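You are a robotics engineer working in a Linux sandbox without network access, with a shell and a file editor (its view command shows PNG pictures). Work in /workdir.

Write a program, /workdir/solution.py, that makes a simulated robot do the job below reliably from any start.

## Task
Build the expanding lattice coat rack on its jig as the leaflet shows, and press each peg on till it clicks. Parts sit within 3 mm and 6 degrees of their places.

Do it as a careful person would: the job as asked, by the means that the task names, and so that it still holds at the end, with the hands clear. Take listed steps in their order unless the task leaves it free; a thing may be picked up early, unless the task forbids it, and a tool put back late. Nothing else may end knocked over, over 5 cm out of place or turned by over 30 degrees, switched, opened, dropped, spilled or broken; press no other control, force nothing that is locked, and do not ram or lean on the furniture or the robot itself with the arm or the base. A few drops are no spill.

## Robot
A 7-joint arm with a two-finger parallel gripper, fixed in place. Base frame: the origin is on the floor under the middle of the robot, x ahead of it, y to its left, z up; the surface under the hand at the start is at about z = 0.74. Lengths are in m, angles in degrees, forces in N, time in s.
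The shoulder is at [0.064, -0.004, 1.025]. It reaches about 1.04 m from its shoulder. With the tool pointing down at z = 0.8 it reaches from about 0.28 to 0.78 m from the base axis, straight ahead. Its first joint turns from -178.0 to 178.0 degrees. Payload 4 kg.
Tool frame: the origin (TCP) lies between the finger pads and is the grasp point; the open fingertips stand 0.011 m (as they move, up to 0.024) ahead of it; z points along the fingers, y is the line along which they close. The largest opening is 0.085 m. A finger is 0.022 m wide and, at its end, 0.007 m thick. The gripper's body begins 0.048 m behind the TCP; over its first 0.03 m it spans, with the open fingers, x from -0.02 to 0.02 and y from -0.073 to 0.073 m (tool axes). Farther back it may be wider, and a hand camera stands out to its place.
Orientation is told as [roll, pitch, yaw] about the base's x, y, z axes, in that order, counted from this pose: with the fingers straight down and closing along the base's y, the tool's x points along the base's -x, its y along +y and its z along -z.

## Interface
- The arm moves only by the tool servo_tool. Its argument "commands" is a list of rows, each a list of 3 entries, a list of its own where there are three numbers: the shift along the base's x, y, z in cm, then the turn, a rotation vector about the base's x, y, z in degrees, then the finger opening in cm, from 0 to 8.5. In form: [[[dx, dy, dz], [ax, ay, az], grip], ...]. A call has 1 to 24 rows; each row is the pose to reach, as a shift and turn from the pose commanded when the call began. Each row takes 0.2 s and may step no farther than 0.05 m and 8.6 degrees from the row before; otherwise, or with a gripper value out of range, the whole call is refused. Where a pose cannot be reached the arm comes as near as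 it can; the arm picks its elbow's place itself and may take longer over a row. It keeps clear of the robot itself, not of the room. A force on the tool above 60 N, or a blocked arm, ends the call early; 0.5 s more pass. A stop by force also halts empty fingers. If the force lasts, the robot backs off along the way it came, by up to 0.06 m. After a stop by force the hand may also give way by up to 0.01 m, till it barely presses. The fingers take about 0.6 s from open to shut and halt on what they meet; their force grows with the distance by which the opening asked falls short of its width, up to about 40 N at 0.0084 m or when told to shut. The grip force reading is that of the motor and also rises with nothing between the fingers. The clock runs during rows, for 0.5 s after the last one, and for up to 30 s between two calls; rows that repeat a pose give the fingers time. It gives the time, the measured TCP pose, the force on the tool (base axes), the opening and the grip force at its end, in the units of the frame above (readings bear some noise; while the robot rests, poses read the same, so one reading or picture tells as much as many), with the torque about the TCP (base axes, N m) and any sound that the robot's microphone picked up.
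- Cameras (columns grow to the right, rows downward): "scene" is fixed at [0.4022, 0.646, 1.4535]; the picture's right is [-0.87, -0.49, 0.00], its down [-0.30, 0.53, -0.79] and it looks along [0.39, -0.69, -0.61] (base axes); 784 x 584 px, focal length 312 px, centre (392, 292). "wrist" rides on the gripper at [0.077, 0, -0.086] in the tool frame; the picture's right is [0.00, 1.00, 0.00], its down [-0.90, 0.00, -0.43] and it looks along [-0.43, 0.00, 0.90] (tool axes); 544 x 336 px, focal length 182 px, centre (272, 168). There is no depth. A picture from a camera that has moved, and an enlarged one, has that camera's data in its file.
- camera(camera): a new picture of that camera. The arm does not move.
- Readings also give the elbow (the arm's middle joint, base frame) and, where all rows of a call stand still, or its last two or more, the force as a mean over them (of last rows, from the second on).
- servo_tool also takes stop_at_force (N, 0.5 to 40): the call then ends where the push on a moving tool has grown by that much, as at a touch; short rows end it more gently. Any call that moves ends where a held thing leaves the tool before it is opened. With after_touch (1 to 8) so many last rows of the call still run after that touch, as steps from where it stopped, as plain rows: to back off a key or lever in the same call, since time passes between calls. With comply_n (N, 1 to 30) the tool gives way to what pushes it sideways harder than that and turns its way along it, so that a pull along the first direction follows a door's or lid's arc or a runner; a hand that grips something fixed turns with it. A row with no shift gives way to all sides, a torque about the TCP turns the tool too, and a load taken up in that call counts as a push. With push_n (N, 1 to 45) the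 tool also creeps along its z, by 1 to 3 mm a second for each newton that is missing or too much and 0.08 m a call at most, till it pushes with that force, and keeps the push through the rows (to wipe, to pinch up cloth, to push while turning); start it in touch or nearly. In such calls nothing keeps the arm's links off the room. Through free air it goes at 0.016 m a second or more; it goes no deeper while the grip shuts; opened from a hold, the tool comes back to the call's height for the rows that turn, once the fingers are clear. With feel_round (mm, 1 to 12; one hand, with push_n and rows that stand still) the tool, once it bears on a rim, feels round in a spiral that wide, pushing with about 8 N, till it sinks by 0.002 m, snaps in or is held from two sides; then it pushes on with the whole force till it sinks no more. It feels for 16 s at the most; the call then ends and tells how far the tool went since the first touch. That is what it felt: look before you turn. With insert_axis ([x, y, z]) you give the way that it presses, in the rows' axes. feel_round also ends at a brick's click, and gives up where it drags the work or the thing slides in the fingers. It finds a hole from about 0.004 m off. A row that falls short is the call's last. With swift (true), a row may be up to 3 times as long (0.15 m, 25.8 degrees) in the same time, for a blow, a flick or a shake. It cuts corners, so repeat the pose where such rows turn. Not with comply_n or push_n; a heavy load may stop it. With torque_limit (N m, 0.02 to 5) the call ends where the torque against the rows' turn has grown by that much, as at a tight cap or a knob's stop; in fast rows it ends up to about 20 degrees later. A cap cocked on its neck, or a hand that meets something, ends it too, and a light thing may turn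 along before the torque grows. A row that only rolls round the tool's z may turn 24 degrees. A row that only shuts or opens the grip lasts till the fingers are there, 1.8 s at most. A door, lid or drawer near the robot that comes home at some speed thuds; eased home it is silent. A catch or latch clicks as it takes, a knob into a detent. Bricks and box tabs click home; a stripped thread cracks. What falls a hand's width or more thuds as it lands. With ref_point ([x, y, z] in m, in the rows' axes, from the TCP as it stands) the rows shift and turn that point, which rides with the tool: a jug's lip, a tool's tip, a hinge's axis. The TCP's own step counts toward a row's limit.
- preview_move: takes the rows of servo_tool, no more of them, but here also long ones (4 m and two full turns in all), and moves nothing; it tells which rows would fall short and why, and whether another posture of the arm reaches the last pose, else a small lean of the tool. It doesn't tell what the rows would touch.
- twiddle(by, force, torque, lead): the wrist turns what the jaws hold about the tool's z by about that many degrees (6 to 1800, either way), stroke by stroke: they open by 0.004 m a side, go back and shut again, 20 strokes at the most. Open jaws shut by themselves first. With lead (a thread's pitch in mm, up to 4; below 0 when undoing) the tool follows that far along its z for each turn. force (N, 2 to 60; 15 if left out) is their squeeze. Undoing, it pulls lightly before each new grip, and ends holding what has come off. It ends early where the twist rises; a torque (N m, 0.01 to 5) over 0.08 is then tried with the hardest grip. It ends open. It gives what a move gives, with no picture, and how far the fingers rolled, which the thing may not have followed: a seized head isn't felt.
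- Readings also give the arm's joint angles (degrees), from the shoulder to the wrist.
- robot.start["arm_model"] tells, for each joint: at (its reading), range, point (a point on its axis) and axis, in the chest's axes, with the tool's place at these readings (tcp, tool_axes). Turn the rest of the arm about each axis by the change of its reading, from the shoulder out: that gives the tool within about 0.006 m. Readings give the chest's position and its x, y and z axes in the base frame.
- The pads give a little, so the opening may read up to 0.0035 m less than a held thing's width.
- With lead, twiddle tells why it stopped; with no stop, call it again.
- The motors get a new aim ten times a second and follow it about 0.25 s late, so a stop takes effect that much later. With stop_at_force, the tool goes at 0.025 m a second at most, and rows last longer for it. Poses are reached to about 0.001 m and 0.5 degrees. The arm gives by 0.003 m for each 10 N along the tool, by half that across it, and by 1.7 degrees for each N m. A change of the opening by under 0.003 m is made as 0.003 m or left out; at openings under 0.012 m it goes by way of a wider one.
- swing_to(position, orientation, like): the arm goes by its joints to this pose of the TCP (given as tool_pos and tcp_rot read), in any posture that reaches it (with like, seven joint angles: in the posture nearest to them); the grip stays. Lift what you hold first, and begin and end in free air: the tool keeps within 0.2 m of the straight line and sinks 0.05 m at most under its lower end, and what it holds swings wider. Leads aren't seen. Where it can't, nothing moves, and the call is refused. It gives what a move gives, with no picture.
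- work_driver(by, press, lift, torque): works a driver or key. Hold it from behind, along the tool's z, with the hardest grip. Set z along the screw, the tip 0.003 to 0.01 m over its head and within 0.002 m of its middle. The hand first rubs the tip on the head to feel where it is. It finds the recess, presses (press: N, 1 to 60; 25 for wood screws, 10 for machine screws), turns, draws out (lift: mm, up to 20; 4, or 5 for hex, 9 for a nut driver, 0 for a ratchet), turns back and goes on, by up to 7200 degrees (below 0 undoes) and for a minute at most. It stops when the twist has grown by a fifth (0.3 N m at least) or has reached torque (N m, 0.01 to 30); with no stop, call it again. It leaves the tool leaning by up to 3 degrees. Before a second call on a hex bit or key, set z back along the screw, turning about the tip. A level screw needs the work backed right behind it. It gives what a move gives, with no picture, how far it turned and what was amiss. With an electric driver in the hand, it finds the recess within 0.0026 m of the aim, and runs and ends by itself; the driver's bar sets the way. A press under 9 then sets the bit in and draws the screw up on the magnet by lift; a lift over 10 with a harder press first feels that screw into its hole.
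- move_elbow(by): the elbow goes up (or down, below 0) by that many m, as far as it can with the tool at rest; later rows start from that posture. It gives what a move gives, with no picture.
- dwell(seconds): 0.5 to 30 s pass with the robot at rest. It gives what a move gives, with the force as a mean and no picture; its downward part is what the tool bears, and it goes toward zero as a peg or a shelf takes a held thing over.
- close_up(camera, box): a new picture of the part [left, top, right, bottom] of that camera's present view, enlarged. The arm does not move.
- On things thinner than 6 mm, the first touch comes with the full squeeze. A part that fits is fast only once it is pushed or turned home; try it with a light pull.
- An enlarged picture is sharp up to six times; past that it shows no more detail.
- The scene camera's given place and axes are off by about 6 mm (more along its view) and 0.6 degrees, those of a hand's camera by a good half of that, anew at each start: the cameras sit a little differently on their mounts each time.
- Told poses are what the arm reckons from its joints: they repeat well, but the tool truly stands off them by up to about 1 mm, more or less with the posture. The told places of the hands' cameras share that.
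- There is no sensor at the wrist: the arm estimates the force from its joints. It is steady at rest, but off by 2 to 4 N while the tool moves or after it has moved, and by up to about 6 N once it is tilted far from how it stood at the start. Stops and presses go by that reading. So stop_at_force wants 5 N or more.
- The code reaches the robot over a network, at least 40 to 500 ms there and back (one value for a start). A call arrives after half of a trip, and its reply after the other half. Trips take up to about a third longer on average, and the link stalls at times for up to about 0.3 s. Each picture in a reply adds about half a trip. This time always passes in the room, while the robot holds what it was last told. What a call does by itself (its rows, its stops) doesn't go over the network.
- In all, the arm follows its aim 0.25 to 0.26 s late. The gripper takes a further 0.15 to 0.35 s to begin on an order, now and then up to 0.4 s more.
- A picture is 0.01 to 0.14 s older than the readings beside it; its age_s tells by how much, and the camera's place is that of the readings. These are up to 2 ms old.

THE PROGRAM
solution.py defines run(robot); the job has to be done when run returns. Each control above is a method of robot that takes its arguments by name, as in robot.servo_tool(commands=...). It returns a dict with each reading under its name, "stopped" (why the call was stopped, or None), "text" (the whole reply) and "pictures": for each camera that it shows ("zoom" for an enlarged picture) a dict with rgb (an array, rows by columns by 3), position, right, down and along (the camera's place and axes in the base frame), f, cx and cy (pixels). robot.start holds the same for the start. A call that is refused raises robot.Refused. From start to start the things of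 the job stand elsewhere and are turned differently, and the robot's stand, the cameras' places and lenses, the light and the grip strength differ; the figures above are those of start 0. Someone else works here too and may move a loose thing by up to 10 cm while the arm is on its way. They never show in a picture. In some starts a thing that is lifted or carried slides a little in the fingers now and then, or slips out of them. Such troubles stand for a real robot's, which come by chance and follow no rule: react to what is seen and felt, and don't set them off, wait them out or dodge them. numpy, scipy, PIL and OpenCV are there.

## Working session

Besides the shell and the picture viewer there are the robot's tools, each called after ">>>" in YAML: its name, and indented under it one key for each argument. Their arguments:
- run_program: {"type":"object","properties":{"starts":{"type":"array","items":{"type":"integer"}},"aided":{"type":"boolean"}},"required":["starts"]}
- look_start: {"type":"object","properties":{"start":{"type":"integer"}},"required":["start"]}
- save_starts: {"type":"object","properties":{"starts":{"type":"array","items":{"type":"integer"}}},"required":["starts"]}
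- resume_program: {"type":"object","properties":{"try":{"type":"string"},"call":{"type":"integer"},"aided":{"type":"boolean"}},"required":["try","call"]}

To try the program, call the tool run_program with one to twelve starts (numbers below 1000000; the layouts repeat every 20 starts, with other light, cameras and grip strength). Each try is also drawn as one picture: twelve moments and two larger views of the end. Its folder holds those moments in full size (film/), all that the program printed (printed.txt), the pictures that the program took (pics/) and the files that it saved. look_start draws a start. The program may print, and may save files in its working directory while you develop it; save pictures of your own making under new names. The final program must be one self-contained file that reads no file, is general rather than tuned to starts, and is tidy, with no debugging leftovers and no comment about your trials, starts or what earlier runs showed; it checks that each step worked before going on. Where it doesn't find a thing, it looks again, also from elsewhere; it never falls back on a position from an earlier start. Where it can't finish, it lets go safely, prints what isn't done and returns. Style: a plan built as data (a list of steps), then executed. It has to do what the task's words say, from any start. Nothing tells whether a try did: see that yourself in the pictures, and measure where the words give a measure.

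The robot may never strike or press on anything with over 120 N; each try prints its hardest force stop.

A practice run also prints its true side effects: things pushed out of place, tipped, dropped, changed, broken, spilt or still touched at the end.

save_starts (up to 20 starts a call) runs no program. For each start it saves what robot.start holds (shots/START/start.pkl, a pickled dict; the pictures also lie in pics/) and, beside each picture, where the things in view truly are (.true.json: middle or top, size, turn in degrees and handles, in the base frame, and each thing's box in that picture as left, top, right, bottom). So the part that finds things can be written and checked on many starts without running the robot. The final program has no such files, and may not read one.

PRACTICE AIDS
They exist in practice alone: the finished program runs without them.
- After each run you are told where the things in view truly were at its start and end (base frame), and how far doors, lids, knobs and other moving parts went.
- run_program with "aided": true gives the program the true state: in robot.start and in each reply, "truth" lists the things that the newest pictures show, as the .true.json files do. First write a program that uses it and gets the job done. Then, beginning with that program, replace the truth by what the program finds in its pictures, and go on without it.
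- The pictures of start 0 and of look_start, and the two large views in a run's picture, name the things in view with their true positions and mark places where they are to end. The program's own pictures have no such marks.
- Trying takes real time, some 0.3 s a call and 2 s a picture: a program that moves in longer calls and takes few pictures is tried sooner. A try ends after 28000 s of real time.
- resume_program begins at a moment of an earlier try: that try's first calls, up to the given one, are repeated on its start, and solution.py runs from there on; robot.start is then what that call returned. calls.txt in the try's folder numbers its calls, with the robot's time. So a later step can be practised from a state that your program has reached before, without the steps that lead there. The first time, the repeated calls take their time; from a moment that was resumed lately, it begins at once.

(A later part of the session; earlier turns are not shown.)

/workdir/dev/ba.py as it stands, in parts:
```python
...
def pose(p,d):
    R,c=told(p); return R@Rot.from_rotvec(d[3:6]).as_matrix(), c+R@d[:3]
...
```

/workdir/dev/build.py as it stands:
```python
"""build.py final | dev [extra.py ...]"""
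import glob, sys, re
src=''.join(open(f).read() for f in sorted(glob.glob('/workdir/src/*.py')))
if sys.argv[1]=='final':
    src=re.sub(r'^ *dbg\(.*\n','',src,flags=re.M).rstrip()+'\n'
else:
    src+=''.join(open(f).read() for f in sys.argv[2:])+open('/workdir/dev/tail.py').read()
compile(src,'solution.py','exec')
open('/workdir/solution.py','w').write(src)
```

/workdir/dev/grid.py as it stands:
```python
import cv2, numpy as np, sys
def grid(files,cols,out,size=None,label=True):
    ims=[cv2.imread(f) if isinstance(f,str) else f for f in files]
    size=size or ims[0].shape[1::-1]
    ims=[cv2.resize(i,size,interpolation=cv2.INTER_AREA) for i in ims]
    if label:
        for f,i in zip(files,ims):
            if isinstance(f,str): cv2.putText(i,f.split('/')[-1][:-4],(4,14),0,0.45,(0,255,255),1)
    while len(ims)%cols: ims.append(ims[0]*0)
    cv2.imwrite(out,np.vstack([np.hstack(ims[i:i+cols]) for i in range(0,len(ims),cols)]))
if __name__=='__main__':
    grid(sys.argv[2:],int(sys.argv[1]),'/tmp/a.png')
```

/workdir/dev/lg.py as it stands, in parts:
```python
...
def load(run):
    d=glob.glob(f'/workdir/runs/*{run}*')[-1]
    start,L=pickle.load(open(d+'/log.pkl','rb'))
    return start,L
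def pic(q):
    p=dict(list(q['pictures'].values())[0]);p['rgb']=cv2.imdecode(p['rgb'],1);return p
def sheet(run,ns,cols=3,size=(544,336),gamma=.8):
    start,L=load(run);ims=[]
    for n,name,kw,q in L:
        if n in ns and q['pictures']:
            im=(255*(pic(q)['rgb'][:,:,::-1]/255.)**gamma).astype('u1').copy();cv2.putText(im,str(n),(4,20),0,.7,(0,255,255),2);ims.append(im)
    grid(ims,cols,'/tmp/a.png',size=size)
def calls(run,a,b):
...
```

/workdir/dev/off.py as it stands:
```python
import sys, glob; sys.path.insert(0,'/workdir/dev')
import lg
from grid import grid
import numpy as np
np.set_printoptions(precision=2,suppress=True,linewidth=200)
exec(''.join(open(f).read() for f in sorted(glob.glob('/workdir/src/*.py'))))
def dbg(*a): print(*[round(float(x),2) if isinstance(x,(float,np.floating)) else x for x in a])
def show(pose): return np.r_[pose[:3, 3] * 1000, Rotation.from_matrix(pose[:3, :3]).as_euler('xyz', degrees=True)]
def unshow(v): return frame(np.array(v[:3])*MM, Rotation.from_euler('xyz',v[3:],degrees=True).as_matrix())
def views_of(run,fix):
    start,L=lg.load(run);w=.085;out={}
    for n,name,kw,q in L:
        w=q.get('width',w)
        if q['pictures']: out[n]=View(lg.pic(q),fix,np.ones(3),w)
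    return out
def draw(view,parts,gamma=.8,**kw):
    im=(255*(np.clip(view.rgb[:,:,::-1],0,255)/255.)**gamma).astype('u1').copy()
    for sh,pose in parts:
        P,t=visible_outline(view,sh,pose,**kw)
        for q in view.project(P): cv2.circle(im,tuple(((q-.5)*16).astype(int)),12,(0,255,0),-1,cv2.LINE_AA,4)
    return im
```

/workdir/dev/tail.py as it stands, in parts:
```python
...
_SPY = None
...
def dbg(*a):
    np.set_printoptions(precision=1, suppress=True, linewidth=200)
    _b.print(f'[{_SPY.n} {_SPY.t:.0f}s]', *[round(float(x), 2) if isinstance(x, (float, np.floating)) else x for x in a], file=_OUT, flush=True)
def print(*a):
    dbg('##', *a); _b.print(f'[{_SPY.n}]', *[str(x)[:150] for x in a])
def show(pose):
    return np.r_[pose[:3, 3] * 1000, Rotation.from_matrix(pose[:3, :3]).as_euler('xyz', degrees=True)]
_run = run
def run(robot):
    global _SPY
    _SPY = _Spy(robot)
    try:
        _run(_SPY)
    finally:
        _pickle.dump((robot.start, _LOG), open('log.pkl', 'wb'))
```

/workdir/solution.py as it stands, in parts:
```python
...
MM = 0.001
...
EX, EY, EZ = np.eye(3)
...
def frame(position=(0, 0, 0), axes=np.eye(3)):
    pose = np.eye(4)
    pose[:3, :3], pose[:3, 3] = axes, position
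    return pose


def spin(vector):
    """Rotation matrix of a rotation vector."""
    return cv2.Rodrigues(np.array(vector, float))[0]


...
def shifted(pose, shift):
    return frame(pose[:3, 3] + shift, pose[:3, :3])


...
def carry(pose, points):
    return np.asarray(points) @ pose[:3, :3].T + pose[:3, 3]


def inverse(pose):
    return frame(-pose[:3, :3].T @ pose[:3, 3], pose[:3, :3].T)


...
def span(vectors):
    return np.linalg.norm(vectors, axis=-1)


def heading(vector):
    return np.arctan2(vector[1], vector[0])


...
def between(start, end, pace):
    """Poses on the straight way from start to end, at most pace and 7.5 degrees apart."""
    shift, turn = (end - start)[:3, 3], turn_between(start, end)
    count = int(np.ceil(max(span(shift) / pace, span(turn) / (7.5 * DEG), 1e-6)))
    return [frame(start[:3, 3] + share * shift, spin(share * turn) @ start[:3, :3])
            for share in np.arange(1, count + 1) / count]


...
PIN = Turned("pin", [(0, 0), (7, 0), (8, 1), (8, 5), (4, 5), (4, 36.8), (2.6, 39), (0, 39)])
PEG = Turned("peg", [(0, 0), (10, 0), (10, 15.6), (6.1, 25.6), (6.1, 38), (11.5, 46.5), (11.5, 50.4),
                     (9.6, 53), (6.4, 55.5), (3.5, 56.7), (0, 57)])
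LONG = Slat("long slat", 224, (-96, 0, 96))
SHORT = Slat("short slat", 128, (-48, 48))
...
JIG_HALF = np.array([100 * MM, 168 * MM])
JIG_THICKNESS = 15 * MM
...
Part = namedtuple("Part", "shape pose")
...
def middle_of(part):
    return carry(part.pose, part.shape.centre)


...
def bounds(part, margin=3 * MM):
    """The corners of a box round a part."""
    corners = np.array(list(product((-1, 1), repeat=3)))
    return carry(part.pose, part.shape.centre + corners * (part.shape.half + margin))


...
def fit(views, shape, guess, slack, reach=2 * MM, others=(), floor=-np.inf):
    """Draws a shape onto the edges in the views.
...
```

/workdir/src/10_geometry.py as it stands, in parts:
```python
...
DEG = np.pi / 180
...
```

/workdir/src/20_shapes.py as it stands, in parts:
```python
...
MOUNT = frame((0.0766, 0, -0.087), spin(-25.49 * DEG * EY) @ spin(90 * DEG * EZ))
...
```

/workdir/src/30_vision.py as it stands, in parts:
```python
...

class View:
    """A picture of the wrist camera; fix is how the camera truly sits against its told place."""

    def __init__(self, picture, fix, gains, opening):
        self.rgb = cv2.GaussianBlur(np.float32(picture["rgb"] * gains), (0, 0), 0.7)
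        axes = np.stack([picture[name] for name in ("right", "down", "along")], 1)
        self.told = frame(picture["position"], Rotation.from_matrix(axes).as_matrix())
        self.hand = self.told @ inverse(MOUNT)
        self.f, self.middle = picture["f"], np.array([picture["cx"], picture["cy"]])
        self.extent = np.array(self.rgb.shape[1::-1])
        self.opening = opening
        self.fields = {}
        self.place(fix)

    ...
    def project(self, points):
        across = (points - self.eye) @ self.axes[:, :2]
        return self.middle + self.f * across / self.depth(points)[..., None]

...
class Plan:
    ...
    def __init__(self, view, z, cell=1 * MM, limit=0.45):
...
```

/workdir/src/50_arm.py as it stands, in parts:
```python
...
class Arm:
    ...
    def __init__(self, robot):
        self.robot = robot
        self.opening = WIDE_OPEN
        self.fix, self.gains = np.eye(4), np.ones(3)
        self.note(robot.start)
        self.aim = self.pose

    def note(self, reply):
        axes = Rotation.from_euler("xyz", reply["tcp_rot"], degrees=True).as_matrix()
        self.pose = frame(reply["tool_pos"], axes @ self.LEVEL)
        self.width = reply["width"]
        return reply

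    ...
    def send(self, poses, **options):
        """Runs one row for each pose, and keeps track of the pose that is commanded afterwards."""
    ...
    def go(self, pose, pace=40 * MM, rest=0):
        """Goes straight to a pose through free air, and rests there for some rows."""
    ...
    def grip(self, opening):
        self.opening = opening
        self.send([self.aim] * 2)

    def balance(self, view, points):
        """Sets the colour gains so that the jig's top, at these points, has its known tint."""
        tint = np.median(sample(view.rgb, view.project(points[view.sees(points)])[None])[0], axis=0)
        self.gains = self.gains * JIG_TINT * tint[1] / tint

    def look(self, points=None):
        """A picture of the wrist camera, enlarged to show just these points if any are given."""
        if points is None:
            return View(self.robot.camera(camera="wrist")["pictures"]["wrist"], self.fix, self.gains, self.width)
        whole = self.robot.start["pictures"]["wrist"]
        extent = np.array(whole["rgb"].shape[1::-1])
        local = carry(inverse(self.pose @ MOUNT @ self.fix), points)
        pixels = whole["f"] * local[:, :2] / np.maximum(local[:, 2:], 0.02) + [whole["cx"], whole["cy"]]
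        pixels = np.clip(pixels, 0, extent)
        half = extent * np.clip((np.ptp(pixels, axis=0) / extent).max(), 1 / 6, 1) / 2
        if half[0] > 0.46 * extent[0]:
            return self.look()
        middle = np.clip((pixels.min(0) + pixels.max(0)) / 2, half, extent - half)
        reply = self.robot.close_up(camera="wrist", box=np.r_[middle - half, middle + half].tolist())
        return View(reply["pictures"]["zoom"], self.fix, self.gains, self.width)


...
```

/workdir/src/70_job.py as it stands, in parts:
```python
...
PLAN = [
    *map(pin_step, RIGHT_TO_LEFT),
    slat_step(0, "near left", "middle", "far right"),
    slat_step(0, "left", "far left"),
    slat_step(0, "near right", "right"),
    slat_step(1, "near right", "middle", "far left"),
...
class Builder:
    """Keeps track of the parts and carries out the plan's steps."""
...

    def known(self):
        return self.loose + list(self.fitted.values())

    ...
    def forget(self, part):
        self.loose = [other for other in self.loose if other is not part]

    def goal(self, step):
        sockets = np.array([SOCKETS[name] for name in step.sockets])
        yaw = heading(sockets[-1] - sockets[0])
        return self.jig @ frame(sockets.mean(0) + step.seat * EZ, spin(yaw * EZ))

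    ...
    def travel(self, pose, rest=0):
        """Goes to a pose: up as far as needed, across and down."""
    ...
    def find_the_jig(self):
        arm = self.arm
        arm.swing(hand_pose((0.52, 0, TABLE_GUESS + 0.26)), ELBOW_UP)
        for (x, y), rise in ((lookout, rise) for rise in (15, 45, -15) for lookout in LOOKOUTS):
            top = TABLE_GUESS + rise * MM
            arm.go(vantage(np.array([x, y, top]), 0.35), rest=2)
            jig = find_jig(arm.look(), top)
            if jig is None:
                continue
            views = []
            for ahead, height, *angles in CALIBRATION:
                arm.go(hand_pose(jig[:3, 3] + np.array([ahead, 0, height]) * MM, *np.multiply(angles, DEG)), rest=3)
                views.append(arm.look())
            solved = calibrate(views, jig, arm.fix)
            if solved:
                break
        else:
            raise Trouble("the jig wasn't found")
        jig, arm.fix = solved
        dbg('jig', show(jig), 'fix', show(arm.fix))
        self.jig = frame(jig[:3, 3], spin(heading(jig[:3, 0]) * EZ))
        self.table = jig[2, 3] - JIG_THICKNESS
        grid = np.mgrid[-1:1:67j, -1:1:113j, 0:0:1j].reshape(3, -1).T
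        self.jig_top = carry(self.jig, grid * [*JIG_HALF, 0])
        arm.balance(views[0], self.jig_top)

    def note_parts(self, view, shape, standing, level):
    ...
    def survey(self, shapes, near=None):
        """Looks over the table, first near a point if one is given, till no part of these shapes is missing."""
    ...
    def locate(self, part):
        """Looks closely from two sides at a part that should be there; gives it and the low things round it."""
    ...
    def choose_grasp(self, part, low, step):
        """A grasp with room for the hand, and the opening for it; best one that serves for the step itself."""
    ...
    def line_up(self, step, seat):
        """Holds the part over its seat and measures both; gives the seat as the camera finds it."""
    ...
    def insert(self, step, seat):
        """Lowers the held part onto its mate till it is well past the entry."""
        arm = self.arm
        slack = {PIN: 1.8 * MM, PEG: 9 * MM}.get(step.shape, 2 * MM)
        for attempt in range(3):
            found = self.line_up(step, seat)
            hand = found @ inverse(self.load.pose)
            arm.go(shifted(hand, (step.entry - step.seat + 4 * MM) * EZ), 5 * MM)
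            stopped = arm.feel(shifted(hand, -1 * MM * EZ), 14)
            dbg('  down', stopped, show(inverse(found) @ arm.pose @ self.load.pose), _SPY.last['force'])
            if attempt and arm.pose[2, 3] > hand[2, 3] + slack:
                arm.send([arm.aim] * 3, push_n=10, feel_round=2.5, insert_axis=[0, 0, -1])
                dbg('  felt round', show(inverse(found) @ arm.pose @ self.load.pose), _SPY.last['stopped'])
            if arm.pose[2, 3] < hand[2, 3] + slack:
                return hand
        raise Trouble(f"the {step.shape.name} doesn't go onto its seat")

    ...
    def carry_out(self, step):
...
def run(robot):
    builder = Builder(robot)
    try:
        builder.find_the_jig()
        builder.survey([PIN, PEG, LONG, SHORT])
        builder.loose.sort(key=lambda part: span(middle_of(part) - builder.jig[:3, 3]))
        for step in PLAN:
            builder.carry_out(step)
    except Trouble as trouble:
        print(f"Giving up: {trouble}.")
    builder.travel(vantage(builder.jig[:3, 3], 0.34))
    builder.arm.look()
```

```bash
cd /workdir; grep -E "down|felt|in place|!!" runs/010_start1/dbg.txt | tail -n +17 | cut -c1-110; python dev/lg.py calls 010 36 48; python - <<'E'
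import sys;sys.path.insert(0,'dev');import lg
s,L=lg.load('010')
for n,name,kw,q in L:
    if n in (48,59): print(q['text'][:420].replace('\n',' | '))
E
```

```text
[143 243s]   down False [ 0.4 -0.5  4.1 -0.   0.1 -0.1] [-2.7, 0.2, 8.0]
[148 248s]   down False [ 0.8  0.8  4.5  0.1 -0.2 -0.1] [-2.7, 0.6, 9.4]
[149 265s]   felt round [-1.2 -0.1  2.2  0.1 -0.3 -0.5] None
[159 274s]   down False [-1.   0.3  3.3 -0.   0.3 -0.1] [-3.4, 0.0, 8.5]
[160 290s]   felt round [-0.3 -0.1 -1.5  0.3 -0.  -0.6] None
[163 294s]   in place [-0.7 -0.2 -1.1  0.1  0.5  0. ] 0.89 1.41
[179 312s]   down False [-0.9  0.5  3.6 -0.   0.5 -0.1] [-3.2, 0.1, 7.3]
[184 317s]   down False [-0.5  0.2  3.6  0.1  0.3 -0.2] [-4.6, 0.4, 9.6]
[185 334s]   felt round [ 0.4  0.4 -1.8  0.5 -0.4 -1. ] None
[188 337s]   in place [ 0.9 -0.2  1.6 -0.3  1.   0. ] 0.88 2.31
[204 355s]   down False [ 0.7  0.   4.   0.  -0.2 -0.2] [-2.2, 0.1, 7.2]
[209 359s]   down False [-0.6  0.1  3.8 -0.1  0.1 -0.2] [-3.4, -0.1, 7.2]
[210 376s]   felt round [ 0.2 -0.3 -1.3  0.7 -0.6 -0.7] None
[213 380s]   in place [ 0.6 -0.4  0.4 -0.1  0.8 -0. ] 0.92 1.26
[229 397s]   down False [ 0.7  0.4  3.6  0.2 -0.3  0.4] [-2.8, 0.4, 10.2]
[234 402s]   down False [ 0.7 -0.1  3.9 -0.3 -0.3 -0.1] [-2.1, 0.2, 8.6]
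[235 419s]   felt round [ 1.2  1.6  2.7 -0.5  0.2  0. ] None
[245 428s]   down False [ 0.7 -0.   4.   0.  -0.3 -0.4] [-2.7, -0.2, 9.9]
[246 445s]   felt round [ 2.1 -0.9  3.1  0.7 -0.6 -0.1] None
[250 451s]   put down [450.7 -31.7 781.7 180.   15.  -89.6] [450.8 -26.4 740.2   0.    0.  -90. ]
[269 474s]   down False [ 0.3  0.1  3.6  0.1 -0.1 -0.1] [-1.5, 1.3, 8.6]
[274 479s]   down False [-0.9 -0.2 -1.3  0.2  0.3 -0.1] [-1.3, 1.1, 1.7]
[277 482s]   in place [ 0.2 -0.   0.1 -0.1  0.7 -0. ] 0.94 0.76
[293 500s]   down False [ 1.   0.4  3.8  0.1 -0.1 -0.1] [-1.3, 0.2, 7.3]
[299 505s]   down False [ 0.9  0.2  3.8 -0.1 -0.1 -0.1] [-2.6, -0.9, 8.8]
[300 522s]   felt round [ 2.1  1.7  2.9 -0.3 -0.   0.9] None
[310 532s]   down False [ 0.6  0.4  3.6  0.  -0.2 -0.1] [-2.1, -0.5, 8.6]
[311 548s]   felt round [ 3.4  1.2  2.8  0.1 -0.7 -0.7] None
[313 552s] !! stopped in row 10: the held thing left the tool; the commanded pose is now the measured one
36 servo_tool 3 {} [ 0.  0. 12.] [0.6657, 0.192, 0.8032] [0.0, 0.4, -179.9] [0.4, 1.0, 0.5] 0.0081 33.8  
37 servo_tool 1 {} [ 0.  0. 10.] [0.6657, 0.1922, 0.8126] [0.0, 0.3, -179.9] [1.0, 0.2, 1.6] 0.0081 33.0  
38 servo_tool 12 {} [ -14.5 -354.4    0. ] [0.6517, -0.1612, 0.8125] [0.2, 0.4, -180.0] [0.5, 0.0, 0.6] 0.0081 33.4  
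39 servo_tool 3 {} [ 0.   0.  -0.2] [0.6518, -0.1614, 0.8127] [0.2, 0.5, -180.0] [0.4, 0.1, 0.5] 0.0081 33.8  
40 close_up
41 servo_tool 2 {} [ 0.3 -0.7 -8.8] [0.6514, -0.1628, 0.8036] [0.0, 0.8, -179.6] [-0.2, 0.1, 1.0] 0.0081 33.1  
42 servo_tool 3 {'stop_at_force': 14} [  0.   0. -10.] [0.6515, -0.1625, 0.7984] [0.1, 0.7, -179.6] [-2.0, 2.2, 7.7] 0.0081 33.6  
43 servo_tool 2 {} [ 0.  0. 15.] [0.6519, -0.1628, 0.8082] [0.1, 0.7, -179.6] [0.5, 1.1, -0.2] 0.0081 33.6  
44 servo_tool 3 {} [0.6 0.1 3. ] [0.6527, -0.1625, 0.812] [0.1, 0.7, -179.6] [0.1, 1.1, 0.4] 0.0081 33.6  
45 close_up
46 servo_tool 2 {} [-0.3 -0.  -7.9] [0.6522, -0.1625, 0.8036] [0.1, 0.7, -179.6] [-0.2, 0.5, 1.3] 0.0081 33.8  
47 servo_tool 3 {'stop_at_force': 14} [  0.   0. -10.] [0.6527, -0.1627, 0.7988] [0.1, 0.9, -179.6] [-1.5, 1.4, 8.1] 0.0081 33.8  
48 servo_tool 3 {'push_n': 10, 'feel_round': 2.5, 'insert_axis': [0, 0, -1]} [0. 0. 0.] [0.6549, -0.1602, 0.7978] [0.2, 0.9, -179.7] [-3.5, 0.2, 10.1] 0.0081 33.6  
time_s: 98.6 | tool_pos: [0.6549, -0.1602, 0.7978] | tcp_rot: [0.2, 0.9, -179.7] | force: [-3.5, 0.2, 10.1] | mean force: [-0.08, 1.5, 8.3] | wrist_torque: [-0.12, 0.14, -0.13] | width: 0.0081 | gripper_force: 33.6 | joint angles: [-15.9, 54.5, -1.4, 66.6, 1.3, 58.0, 14.7] | elbow: [0.3879, -0.0989, 1.2692] | joints allow a turn about the tool's z of: [220.0, -190.0] | the tool went since the first touch: [0.0022, 0.0022, -0.0009] | chest p
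time_s: 114.0 | tool_pos: [0.652, -0.1624, 0.7923] | tcp_rot: [-0.2, -10.1, 179.7] | force: [0.0, 0.2, 2.2] | mean force: [-0.36, 1.14, 8.68] | wrist_torque: [-0.05, -0.02, -0.04] | width: 0.0081 | gripper_force: 33.9 | joint angles: [-14.2, 63.2, 0.4, 48.7, 2.0, 78.0, 13.5] | elbow: [0.4229, -0.097, 1.2142] | joints allow a turn about the tool's z of: [210.0, -180.0] | the tool went since the first touch: [-0.0041, 0.0001, -0.0053] | chest
```

```bash
cd /workdir; python - <<'E'
p='/workdir/src/50_arm.py';s=open(p).read()
s=s.replace('''        self.note(robot.start)
        self.aim = self.pose
''','''        self.lens = robot.start["pictures"]["wrist"]
        self.note(robot.start)
        self.aim = self.pose
''',1)
s=s.replace('''        whole = self.robot.start["pictures"]["wrist"]
        extent = np.array(whole["rgb"].shape[1::-1])
''','''        lens = self.lens
        extent = np.array(lens["rgb"].shape[1::-1])
''').replace('whole["','lens["')
open(p,'w').write(s)
p='/workdir/dev/tail.py';s=open(p).read()
s=s.replace('''_run = run
''','''_SNAP = {}
_SH = {s.name: s for s in (PIN, PEG, LONG, SHORT)}
def _snap(b):
    a = b.arm
    _SNAP[_SPY.n] = dict(jig=b.jig, table=b.table, loose=[(p.shape.name, p.pose) for p in b.loose], fitted=[PLAN.index(s) for s in b.fitted],
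        load=b.load and (b.load.shape.name, b.load.pose), fix=a.fix, gains=a.gains, aim=a.aim, opening=a.opening, lens={k: a.lens[k] for k in ('f', 'cx', 'cy')})
def _restore(b, d):
    a = b.arm
    b.set_jig(d['jig']); b.loose = [Part(_SH[n], p) for n, p in d['loose']]
    b.fitted = {PLAN[k]: Part(PLAN[k].shape, b.goal(PLAN[k])) for k in d['fitted']}
    b.load = d['load'] and Part(_SH[d['load'][0]], d['load'][1])
    a.fix, a.gains, a.aim, a.opening = d['fix'], d['gains'], d['aim'], d['opening']
def _wrap(name):
    old = getattr(Builder, name)
    def new(self, *a, **k):
        _snap(self); return old(self, *a, **k)
    setattr(Builder, name, new)
for _n in ('attempt', 'recover'): _wrap(_n)
if '_STATE' in globals():
    Builder.get_ready = lambda self: _restore(self, _STATE)
_run = run
''')
s=s.replace('''    try:
        _run(_SPY)''','''    if '_STATE' in globals():
        _SPY.n = _STATE['n']; _SPY.start = dict(robot.start, pictures={'wrist': dict(_STATE['lens'], rgb=np.zeros((336, 544, 3)))})
        if 'tool_pos' not in _SPY.start: _SPY.start.update(_STATE['reading'])
    try:
        _run(_SPY)''')
s=s.replace("_pickle.dump((robot.start, _LOG), open('log.pkl', 'wb'))","_pickle.dump((robot.start, _LOG), open('log.pkl', 'wb')); _pickle.dump(_SNAP, open('snap.pkl', 'wb'))")
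open(p,'w').write(s)
open('/workdir/dev/build.py','w').write('''"""build.py final | dev [extra.py ...] | resume RUN CALL [extra.py ...]"""
import glob, sys, re, pickle
src=''.join(open(f).read() for f in sorted(glob.glob('/workdir/src/*.py')))
if sys.argv[1]=='final':
    src=re.sub(r'^ *dbg\\(.*\\n','',src,flags=re.M).rstrip()+'\\n'
else:
    extra=sys.argv[2:]
    if sys.argv[1]=='resume':
        d=glob.glob(f'/workdir/runs/*{sys.argv[2]}*')[-1];n=int(sys.argv[3]);extra=sys.argv[4:]
        snaps=pickle.load(open(d+'/snap.pkl','rb'))
        if n not in snaps: sys.exit(f'snapshots at {list(snaps)}')
        q=[q for k,_,_,q in pickle.load(open(d+'/log.pkl','rb'))[1] if k<=n and 'tool_pos' in q]
        st=dict(snaps[n],n=n,reading={k:q[-1][k] for k in ('tool_pos','tcp_rot','width')} if q else {})
        src+=f'\\nimport pickle as _p\\n_STATE=_p.loads({pickle.dumps(st)!r})\\n'
    src+=''.join(open(f).read() for f in extra)+open('/workdir/dev/tail.py').read()
compile(src,'solution.py','exec')
open('/workdir/solution.py','w').write(src)
''')
p='/workdir/src/70_job.py';s=open(p).read()
s=s.replace('''        self.jig = frame(jig[:3, 3], spin(heading(jig[:3, 0]) * EZ))
        self.table = jig[2, 3] - JIG_THICKNESS
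        grid = np.mgrid[-1:1:67j, -1:1:113j, 0:0:1j].reshape(3, -1).T
        self.jig_top = carry(self.jig, grid * [*JIG_HALF, 0])
        arm.balance(views[0], self.jig_top)
''','''        self.set_jig(frame(jig[:3, 3], spin(heading(jig[:3, 0]) * EZ)))
        arm.balance(views[0], self.jig_top)

    def get_ready(self):
        self.find_the_jig()
        self.survey([PIN, PEG, LONG, SHORT])
        self.loose.sort(key=lambda part: span(middle_of(part) - self.jig[:3, 3]))
''')
s=s.replace('''    def known(self):''','''    def set_jig(self, jig):
        self.jig, self.table = jig, jig[2, 3] - JIG_THICKNESS
        grid = np.mgrid[-1:1:67j, -1:1:113j, 0:0:1j].reshape(3, -1).T
        self.jig_top = carry(jig, grid * [*JIG_HALF, 0])

    def known(self):''')
s=s.replace('''        builder.find_the_jig()
        builder.survey([PIN, PEG, LONG, SHORT])
        builder.loose.sort(key=lambda part: span(middle_of(part) - builder.jig[:3, 3]))
        for step in PLAN:
            builder.carry_out(step)''','''        builder.get_ready()
        for step in PLAN:
            if step not in builder.fitted:
                builder.carry_out(step)''')
open(p,'w').write(s)
E
cat > dev/exp4.py <<'E'

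def run(robot):
    b = Builder(robot); b.get_ready(); arm = b.arm; step = PLAN[3]; _snap(b)
    part, low = b.locate(next(p for p in b.loose if p.shape is PIN))
    grasp, opening = b.choose_grasp(part, low, step)
    arm.opening = opening
    b.travel(shifted(grasp.pose, 30 * MM * EZ), rest=2)
    def peek(tag, pose, floor=-np.inf):
        v = arm.look(bounds(Part(PIN, pose), 8 * MM))
        f = fit([v], PIN, pose, (2, 2, .001, .001, 3, .001), floor=floor); g = fit([v], PIN, pose, (2, 2, 3, .3, 3, .001), floor=floor)
        dbg(tag, show(inverse(pose) @ f.pose) * 10, f.support, show(inverse(pose) @ g.pose) * 10, g.support, 'hand', show(v.hand))
        return v, g.pose
    fl = part.pose[2, 3] + 4 * MM; P = frame(part.pose[:3, 3])
    peek('hover', P, fl)
    arm.go(grasp.pose, 10 * MM, rest=2); peek('open', P, fl)
    arm.grip(0); peek('shut', P, fl)
    held = inverse(arm.pose) @ P
    arm.go(shifted(arm.aim, 12 * MM * EZ), 5 * MM, rest=2); v, g = peek('lifted', arm.pose @ held)
    b.forget(part); b.load = Part(PIN, inverse(v.hand) @ g)
    seat = b.line_up(step, b.goal(step)); sock = shifted(seat, 5 * MM * EZ)
    for dx, dy in [(0, 0), (-.5, 0), (-1, 0), (-1.5, 0), (-2, 0), (.5, 0), (1, 0), (-.5, .5), (-.5, -.5), (0, .5), (0, -.5), (-1, .5), (-1, -.5), (0, 0)]:
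        hand = shifted(sock, np.array([dx, dy, 0]) * MM) @ inverse(b.load.pose)
        arm.go(shifted(hand, 14 * MM * EZ), 8 * MM)
        arm.go(shifted(hand, -2.5 * MM * EZ), 4 * MM, rest=1) if 0 else arm.send(between(arm.aim, shifted(hand, -3 * MM * EZ), 4 * MM))
        e = show(inverse(sock) @ arm.pose @ b.load.pose); F = _SPY.last['force']
        v = arm.look(bounds(Part(PIN, arm.pose @ b.load.pose), 8 * MM))
        f = fit([v], PIN, v.hand @ b.load.pose, (2, 2, 2, .3, 3, .001), floor=sock[2, 3])
        dbg((dx, dy), 'told', e[:3] * 10, F, 'seen', show(inverse(sock) @ f.pose) * 10, f.support)
        arm.send([shifted(hand, 3 * MM * EZ)])
E
python dev/build.py dev dev/exp4.py
```

```text
(no output)
```

>>> run_program:
  starts: [1]

```text
start 1: the program ran to its end; ended at 124 s after 97 calls; force stops 0; side effects: rack pin5 is still touched; picture: runs/011_start1/film.png
truly, at the start (base frame, m): pivot pin middle [0.596, 0.237, 0.766], turned -90.0 degrees; pivot pin middle [0.642, 0.237, 0.766], turned -90.0 degrees; pivot pin middle [0.688, 0.237, 0.766], turned -90.0 degrees; pivot pin middle [0.734, 0.236, 0.766], turned -92.0 degrees; pivot pin middle [0.619, 0.193, 0.766], turned -90.0 degrees; pivot pin middle [0.665, 0.193, 0.766], turned -90.0 degrees; pivot pin middle [0.711, 0.193, 0.766], turned -90.0 degrees; short slat middle [0.744, -0.459, 0.745], turned -4.0 degrees; long slat middle [0.685, -0.306, 0.755], turned 0.0 degrees; short slat middle [0.536, -0.448, 0.745], turned -26.0 degrees; short slat middle [0.762, -0.416, 0.755], turned -1.0 degrees; long slat middle [0.688, -0.241, 0.755], turned 0.0 degrees; short slat middle [0.597, -0.366, 0.755], turned 4.0 degrees; coat peg middle [0.596, 0.347, 0.775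], turned 0.0 degrees; coat peg middle [0.642, 0.347, 0.775], turned 0.0 degrees; coat peg middle [0.688, 0.347, 0.775], turned 0.0 degrees
truly, at the end (base frame, m): pivot pin middle [0.596, 0.237, 0.766], turned -90.0 degrees; pivot pin middle [0.642, 0.237, 0.766], turned -90.0 degrees; pivot pin middle [0.688, 0.237, 0.766], turned -90.0 degrees; pivot pin middle [0.734, 0.236, 0.766], turned -92.0 degrees; pivot pin middle [0.619, 0.193, 0.766], turned -90.0 degrees; pivot pin middle [0.651, -0.026, 0.779], turned -90.0 degrees; pivot pin middle [0.711, 0.193, 0.766], turned -90.0 degrees; short slat middle [0.744, -0.459, 0.745], turned -4.0 degrees; long slat middle [0.685, -0.306, 0.755], turned 0.0 degrees; short slat middle [0.536, -0.448, 0.745], turned -26.0 degrees; short slat middle [0.762, -0.416, 0.755], turned -1.0 degrees; long slat middle [0.688, -0.241, 0.755], turned 0.0 degrees; short slat middle [0.597, -0.366, 0.755], turned 4.0 degrees; coat peg middle [0.596, 0.347, 0.775], turned 0.0 degrees; coat peg middle [0.642, 0.347, 0.775], turned 0.0 degrees; coat peg middle [0.688, 0.347, 0.775], turned 0.0 degrees
```

```bash
cd /workdir; grep -v spotted runs/011_start1/dbg.txt | cut -c1-200
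```

```text
[21 35s] jig [650.8 -26.  755.1  -0.1  -0.1   0. ] fix [ 2.8 -2.9 -1.3  0.   0.2  0.3]
[30 61s]   located pin [666.  192.2 746.8   0.1   0.1   0. ] 0.69 0.94
[32 63s] hover [-0.1 -2.1  0.  -0.   4.5 -0. ] 0.95 [ 0.9 -2.6  2.4 -1.   5.4 -0. ] 0.93 hand [666.2 191.4 821.1 179.8  -0.4   0.1]
[34 65s] open [-3.3 -1.8  0.  -0.   6.3 -0. ] 0.86 [-5.  -1.7 -3.  -0.1  5.  -0. ] 0.86 hand [667.1 192.4 791.5 180.    0.1  -0.2]
[36 67s] shut [  8.7   5.9   0.2  -0.  -10.7   0. ] 0.67 [23.9  2.  31.3 -4.5  9.6 -0. ] 0.48 hand [ 667.3  192.7  790.4 -180.     0.1   -0.2]
[38 69s] lifted [-4.2  4.7  0.  -0.   4.1 -0. ] 0.93 [-3.4  3.9  1.5 -2.2  4.7 -0. ] 0.93 hand [ 667.6  192.7  802.7 -180.     0.1   -0.2]
[41 72s]   in hand [-0.4  0.  -0.8  0.  -0.2 -0. ] 0.97 8.1
[41 72s]   mate [ 0.1 -0.1] 0.95
[44 75s] (0, 0) told [ 5.   0.5 -9. ] [-0.5, -0.1, 3.6] seen [16.6 -3.3 -7.5  1.2 -0.9  0.5] 0.93
[48 79s] (-0.5, 0) told [ -5.8  -3.5 -12.9] [-0.2, 1.3, 4.5] seen [  3.9  -8.3 -10.    1.6   2.5   0.6] 0.93
[52 83s] (-1, 0) told [-11.8   0.5 -20.9] [-0.1, 0.2, 3.1] seen [ -4.2  -1.4 -19.4   1.9  -0.8   0.6] 0.95
[56 86s] (-1.5, 0) told [-17.8   1.2 -21.9] [1.3, 0.4, 1.0] seen [ -7.8  -0.  -22.9   4.    0.2   0.6] 0.84
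[60 90s] (-2, 0) told [-18.8   2.2 -25.9] [1.7, 0.8, 0.5] seen [-11.1  -0.  -24.    3.8  -0.3   0.5] 0.84
[64 94s] (0.5, 0) told [  7.   -4.5 -13. ] [0.7, 0.1, 3.6] seen [17.8 -8.8 -8.9  2.7 -1.5  0.4] 0.93
[68 97s] (1, 0) told [ 13.    1.4 -13. ] [0.6, -0.8, 3.5] seen [ 22.   -4.  -10.7   1.7  -2.9   0.4] 0.94
[72 101s] (-0.5, 0.5) told [ -1.   -1.5 -12. ] [1.0, 1.0, 5.0] seen [ 8.4 -2.5 -8.4  2.4 -0.5  0.4] 0.95
[76 105s] (-0.5, -0.5) told [ -2.8  -9.5 -11.9] [0.7, 0.3, 4.0] seen [  5.5 -11.6  -7.8   2.8  -0.7   0.4] 0.92
[80 108s] (0, 0.5) told [  0.2   5.5 -12.9] [-0.4, 0.5, 3.3] seen [ 9.6  2.8 -9.5  1.6 -0.4  0.4] 0.93
[84 112s] (0, -0.5) told [  2.2  -5.5 -13.9] [-0.3, 0.2, 4.3] seen [ 15.4 -10.3  -2.1   2.7   0.6   0.4] 0.93
[88 116s] (-1, 0.5) told [-13.5   2.5 -29.9] [1.5, 1.0, 0.6] seen [ -3.3   0.2 -26.    2.2  -0.7   0.4] 0.92
[92 119s] (-1, -0.5) told [-10.8   0.2 -20.9] [0.2, 2.0, 1.9] seen [ -1.9  -1.5 -13.1   4.   -0.4   0.9] 0.93
[96 123s] (0, 0) told [  3.2  -3.5 -13.9] [-1.2, -0.1, 3.1] seen [13.1 -8.  -7.6  3.4 -3.2  0.5] 0.92
```

```bash
cd /workdir; cat > /tmp/t7.py <<'E'
exec(open('dev/off.py').read())
import pickle
S=list(pickle.load(open('runs/011_start1/snap.pkl','rb')).values())[0]
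V=views_of('011',S['fix']);jig=S['jig'];ims=[]
start,L=lg.load('011');R={n:q for n,_,_,q in L}
for n in (38,41,44,48,52,56,60,68,88,96):
    v=V[n];q=R[n-1]
    told=frame(q['tool_pos'],Rotation.from_euler('xyz',q['tcp_rot'],degrees=True).as_matrix()@np.diag([-1.,1,-1]))
    c=v.project(carry(v.hand,[0,0,.042])).astype(int)
    im=(255*(np.clip(v.rgb[:,:,::-1],0,255)/255.)**.7).astype('u1');im=cv2.copyMakeBorder(im,60,60,0,0,0)[c[1]-30:c[1]+170,c[0]-80:c[0]+80]
    im=cv2.resize(im,None,fx=2,fy=2,interpolation=cv2.INTER_CUBIC);cv2.putText(im,str(n),(4,20),0,.7,(0,255,255),2);ims.append(im)
    g=fit([v],PIN,v.hand@frame([0,0,.044],np.diag([1.,-1,-1])),(2,2,2,.3,3,.001))
    print(n,round(v.f),'hand-told',show(inverse(told)@v.hand),'pin in hand',show(inverse(v.hand)@g.pose),round(g.support,2),lg.pic(R[n]).get('age_s'))
grid(ims,5,'/tmp/a.png',size=(320,400))
E
python /tmp/t7.py
```

```text
38 750 hand-told [ 0.74  0.34  0.06  0.   -0.01 -0.01] pin in hand [ -1.35  -0.02  43.57 179.78  -0.38   0.  ] 0.93 0.029
41 686 hand-told [ 0.98  0.75  0.12 -0.05  0.01  0.03] pin in hand [ -1.69  -0.06  44.16 179.85  -0.26   0.  ] 0.97 0.053
44 755 hand-told [ 1.05  0.35  0.17 -0.05  0.03 -0.07] pin in hand [ -1.56  -0.09  43.78 179.91  -0.49   0.  ] 0.93 0.053
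48 755 hand-told [ 0.85  0.46  0.2  -0.05 -0.   -0.08] pin in hand [  -1.53   -0.16   43.74 -179.97   -0.52   -0.  ] 0.9 0.053
52 755 hand-told [ 0.85  0.21 -0.1  -0.02 -0.   -0.08] pin in hand [  -1.61   -0.16   43.95 -179.99   -0.29   -0.  ] 0.9 0.05
56 755 hand-told [ 1.05  0.19  0.3  -0.04 -0.    0.02] pin in hand [  -0.9    -0.47   43.43 -179.5     0.16    0.  ] 0.68 0.026
60 755 hand-told [ 0.79  0.31  0.03 -0.06  0.02  0.03] pin in hand [  -0.36   -0.59   42.8  -179.32    0.12    0.  ] 0.63 0.046
68 755 hand-told [ 1.02  0.54 -0.16 -0.05  0.   -0.07] pin in hand [ -1.85  -0.12  44.21 179.97  -0.15   0.  ] 0.93 0.046
88 755 hand-told [ 1.02  0.23  0.07 -0.05  0.08 -0.06] pin in hand [  -1.62   -0.19   43.52 -179.89   -0.4    -0.  ] 0.9 0.029
96 755 hand-told [ 0.79  0.53  0.13 -0.04  0.02 -0.07] pin in hand [  -1.47   -0.19   43.36 -179.89   -0.13   -0.  ] 0.92 0.049
```

View /tmp/a.png

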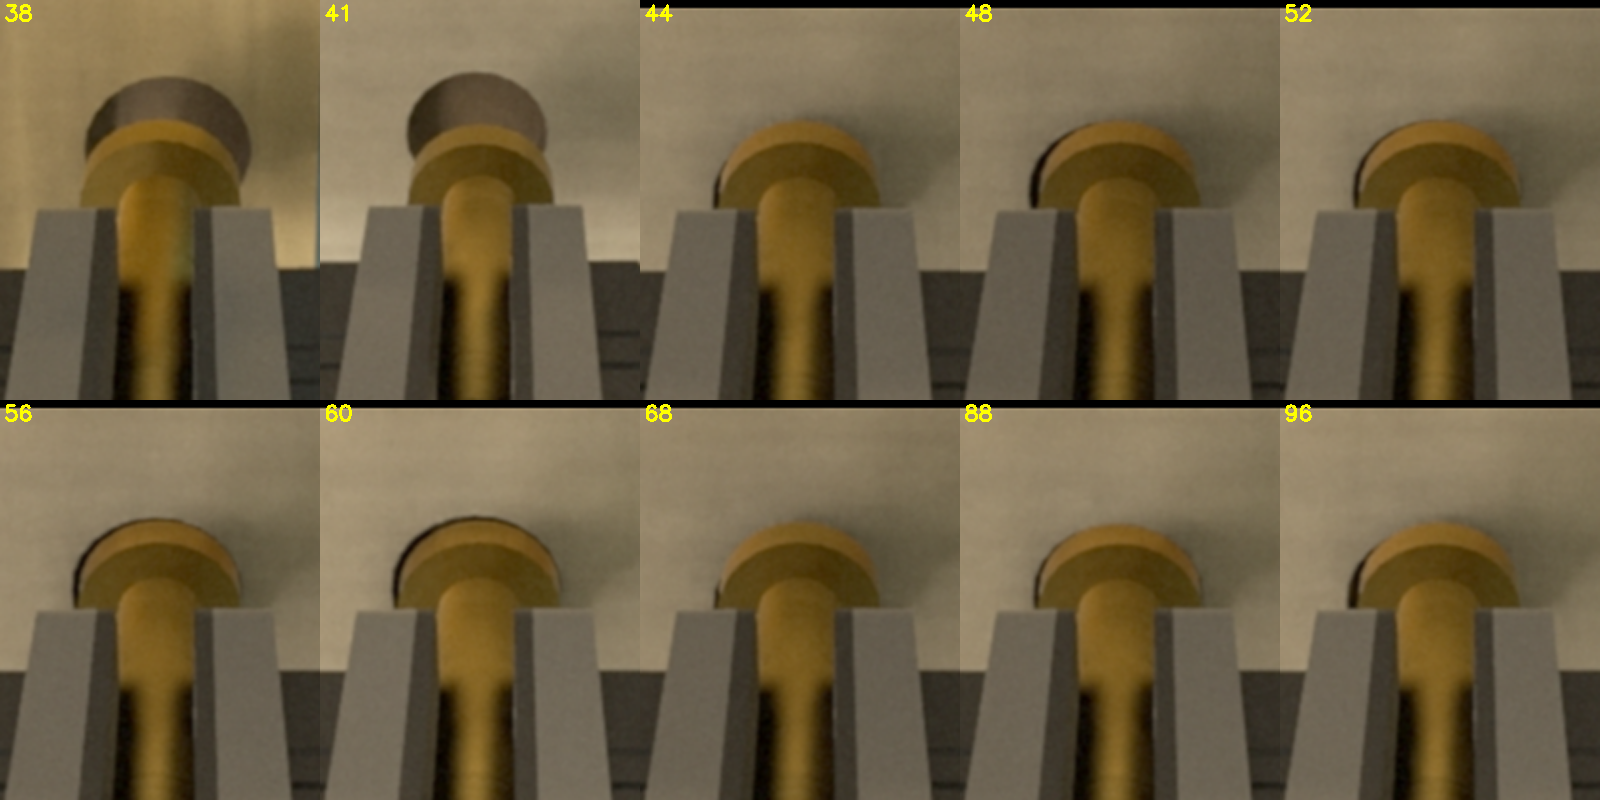

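```bash
cd /workdir; python - <<'E'
p='/workdir/src/30_vision.py';s=open(p).read()
s=s.replace('def __init__(self, picture, fix, gains, opening):','def __init__(self, picture, fix, gains, hand, opening):')
s=s.replace('''        axes = np.stack([picture[name] for name in ("right", "down", "along")], 1)
        self.told = frame(picture["position"], Rotation.from_matrix(axes).as_matrix())
        self.hand = self.told @ inverse(MOUNT)
''','''        self.told, self.hand = camera_pose(picture), hand
''')
s=s.replace('''class View:
''','''def camera_pose(picture):
    axes = np.stack([picture[name] for name in ("right", "down", "along")], 1)
    return frame(picture["position"], Rotation.from_matrix(axes).as_matrix())


class View:
''')
open(p,'w').write(s)
p='/workdir/src/50_arm.py';s=open(p).read()
s=s.replace('self.fix, self.gains, self.width)','self.fix, self.gains, self.pose, self.width)')
open(p,'w').write(s)
p='/workdir/dev/off.py';s=open(p).read()
s=s.replace("View(lg.pic(q),fix,np.ones(3),w)","View(lg.pic(q),fix,np.ones(3),hand,w)")
s=s.replace("        w=q.get('width',w)\n","        w=q.get('width',w)\n        if 'tool_pos' in q: hand=frame(q['tool_pos'],Rotation.from_euler('xyz',q['tcp_rot'],degrees=True).as_matrix()@np.diag([-1.,1,-1]))\n")
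s=s.replace("start,L=lg.load(run);w=.085;out={}","start,L=lg.load(run);w=.085;out={};hand=np.eye(4)")
s+='''
def state(run,n=None):
    import pickle
    S=pickle.load(open(glob.glob(f'/workdir/runs/*{run}*')[-1]+'/snap.pkl','rb'));k=max([k for k in S if n is None or k<=n] or [min(S)]);return S[k]
'''
open(p,'w').write(s)
p='/workdir/src/70_job.py';s=open(p).read()
s=s.replace('''            if attempt and arm.pose[2, 3] > hand[2, 3] + slack:
                arm.send([arm.aim] * 3, push_n=10, feel_round=2.5, insert_axis=[0, 0, -1])
                dbg('  felt round', show(inverse(found) @ arm.pose @ self.load.pose), _SPY.last['stopped'])
''','''            if arm.pose[2, 3] > hand[2, 3] + slack and step.shape is not LONG and step.shape is not SHORT:
                pressed = shifted(found, (step.entry - step.seat - 7 * MM) * EZ)
                arm.send([pressed @ frame(axes=spin(twist * DEG * EZ)) @ inverse(self.load.pose)
                          for twist in (0, 6, 12, 6, 0, -6, -12, -6, 0)])
                dbg('  twisted', show(inverse(found) @ arm.pose @ self.load.pose), _SPY.last['force'])
''')
open(p,'w').write(s)
E
python - <<'E'
exec(open('/workdir/dev/off.py').read())
import pickle
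for st in range(0,20,2):
    q=pickle.load(open(f'/workdir/shots/{st}/start.pkl','rb'));hand=frame(q['tool_pos'],Rotation.from_euler('xyz',q['tcp_rot'],degrees=True).as_matrix()@np.diag([-1.,1,-1]))
    p=q['pictures']['wrist'];print(st,show(inverse(MOUNT)@inverse(hand)@camera_pose(p)),p['f'],p['cx'],p['cy'],q['tool_pos'],q['tcp_rot'])
E
python dev/build.py dev
```

```text
0 [-0.3   0.5   0.35  0.02  0.01  0.03] 182.3 272.0 168.0 [0.334, 0.267, 0.985] [0.0, 0.0, 0.0]
2 [ 0.2   0.47  0.07  0.09 -0.09  0.02] 182.3 272.0 168.0 [0.4824, -0.1714, 1.0372] [0.0, -0.1, 0.0]
4 [ 0.67 -0.41 -0.31 -0.08  0.04  0.  ] 182.3 272.0 168.0 [0.4575, -0.0461, 1.0577] [0.0, 0.0, -0.1]
6 [ 0.6  -0.71  0.1  -0.04 -0.06  0.02] 182.3 272.0 168.0 [0.4239, 0.1781, 1.0507] [0.0, 0.0, 0.0]
8 [ 0.5   0.27  0.13 -0.01 -0.01  0.07] 182.3 272.0 168.0 [0.3471, -0.2874, 1.0098] [0.0, 0.0, 0.0]
10 [-0.7  -0.71 -0.49 -0.01  0.06  0.01] 182.3 272.0 168.0 [0.4581, -0.0452, 1.0733] [0.0, -0.1, 0.0]
12 [-0.2   0.72  0.12 -0.01  0.02  0.06] 182.3 272.0 168.0 [0.4216, -0.1939, 1.079] [0.0, 0.0, 0.0]
14 [-0.04 -0.86 -0.3  -0.03  0.12 -0.09] 182.3 272.0 168.0 [0.508, -0.0753, 1.084] [0.0, 0.0, -0.1]
16 [ 0.65  0.36 -0.05 -0.13 -0.03 -0.02] 182.3 272.0 168.0 [0.4479, 0.1032, 1.0539] [-0.1, 0.0, 0.0]
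18 [-0.52  0.34 -0.13 -0.01  0.06 -0.13] 182.3 272.0 168.0 [0.4596, 0.0021, 1.0623] [-0.1, 0.1, -0.2]
```

>>> run_program:
  starts: [3]

```text
start 3: the program ran to its end; ended at 843 s after 507 calls; force stops 0; side effects: none; picture: runs/012_start3/film.png
truly, at the start (base frame, m): pivot pin middle [0.596, 0.237, 0.766], turned -87.0 degrees; pivot pin middle [0.642, 0.237, 0.766], turned -90.0 degrees; pivot pin middle [0.688, 0.237, 0.766], turned -90.0 degrees; pivot pin middle [0.734, 0.237, 0.766], turned -90.0 degrees; pivot pin middle [0.619, 0.193, 0.766], turned -90.0 degrees; pivot pin middle [0.665, 0.193, 0.766], turned -90.0 degrees; pivot pin middle [0.711, 0.193, 0.766], turned -90.0 degrees; short slat middle [0.783, -0.433, 0.755], turned -4.0 degrees; long slat middle [0.624, -0.301, 0.755], turned -4.0 degrees; short slat middle [0.614, -0.413, 0.755], turned 6.0 degrees; short slat middle [0.842, -0.33, 0.751], turned 0.0 degrees; long slat middle [0.685, -0.23, 0.755], turned -2.0 degrees; short slat middle [0.598, -0.357, 0.755], turned 1.0 degrees; coat peg middle [0.596, 0.347, 0.775], turned 0.0 degrees; coat peg middle [0.642, 0.347, 0.775], turned 0.0 degrees; coat peg middle [0.688, 0.347, 0.775], turned 0.0 degrees
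truly, at the end (base frame, m): pivot pin middle [0.718, 0.043, 0.769], turned -88.0 degrees; pivot pin middle [0.65, 0.111, 0.769], turned -91.0 degrees; pivot pin middle [0.718, -0.093, 0.769], turned -90.0 degrees; pivot pin middle [0.573, -0.075, 0.759], turned -154.0 degrees; short slat middle [0.616, 0.077, 0.77], turned 45.0 degrees; long slat middle [0.65, -0.025, 0.771], turned 46.0 degrees; short slat middle [0.459, -0.09, 0.749], turned 105.0 degrees; short slat middle [0.404, -0.019, 0.755], turned 148.0 degrees; long slat middle [0.651, -0.025, 0.76], turned -45.0 degrees; short slat middle [0.684, 0.077, 0.76], turned -45.0 degrees; coat peg middle [0.596, 0.347, 0.775], turned 0.0 degrees; coat peg middle [0.438, -0.085, 0.759], turned -162.0 degrees; coat peg middle [0.481, 0.174, 0.751], turned 35.0 degrees; coat peg middle [0.734, 0.347, 0.775], turned 0.0 degrees; coat peg middle [0.503, 0.249, 0.751], turned 177.0 degrees; coat peg middle [0.438, -0.048, 0.794], turned 147.0 degrees
[223] short slat at near right - right: the short slat isn't where it was.
[285] short slat at right - far right: the short slat isn't where it was.
[325] peg at right: the peg doesn't click.
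[339] peg at right: the peg has moved.
[359] peg at right: the peg doesn't click.
[371] peg at right: the peg isn't where it was.
[392] peg at right: the peg doesn't click.
[404] peg at right: the peg isn't where it was.
[425] peg at right: the peg doesn't click.
[437] peg at right: the peg isn't where it was.
[458] peg at right: the peg doesn't click.
[470] peg at right: the peg isn't where it was.
[491] peg at right: the peg doesn't click.
[503] peg at right: the peg isn't where it was.
[505] Giving up: the peg at right couldn't be fitted.
```

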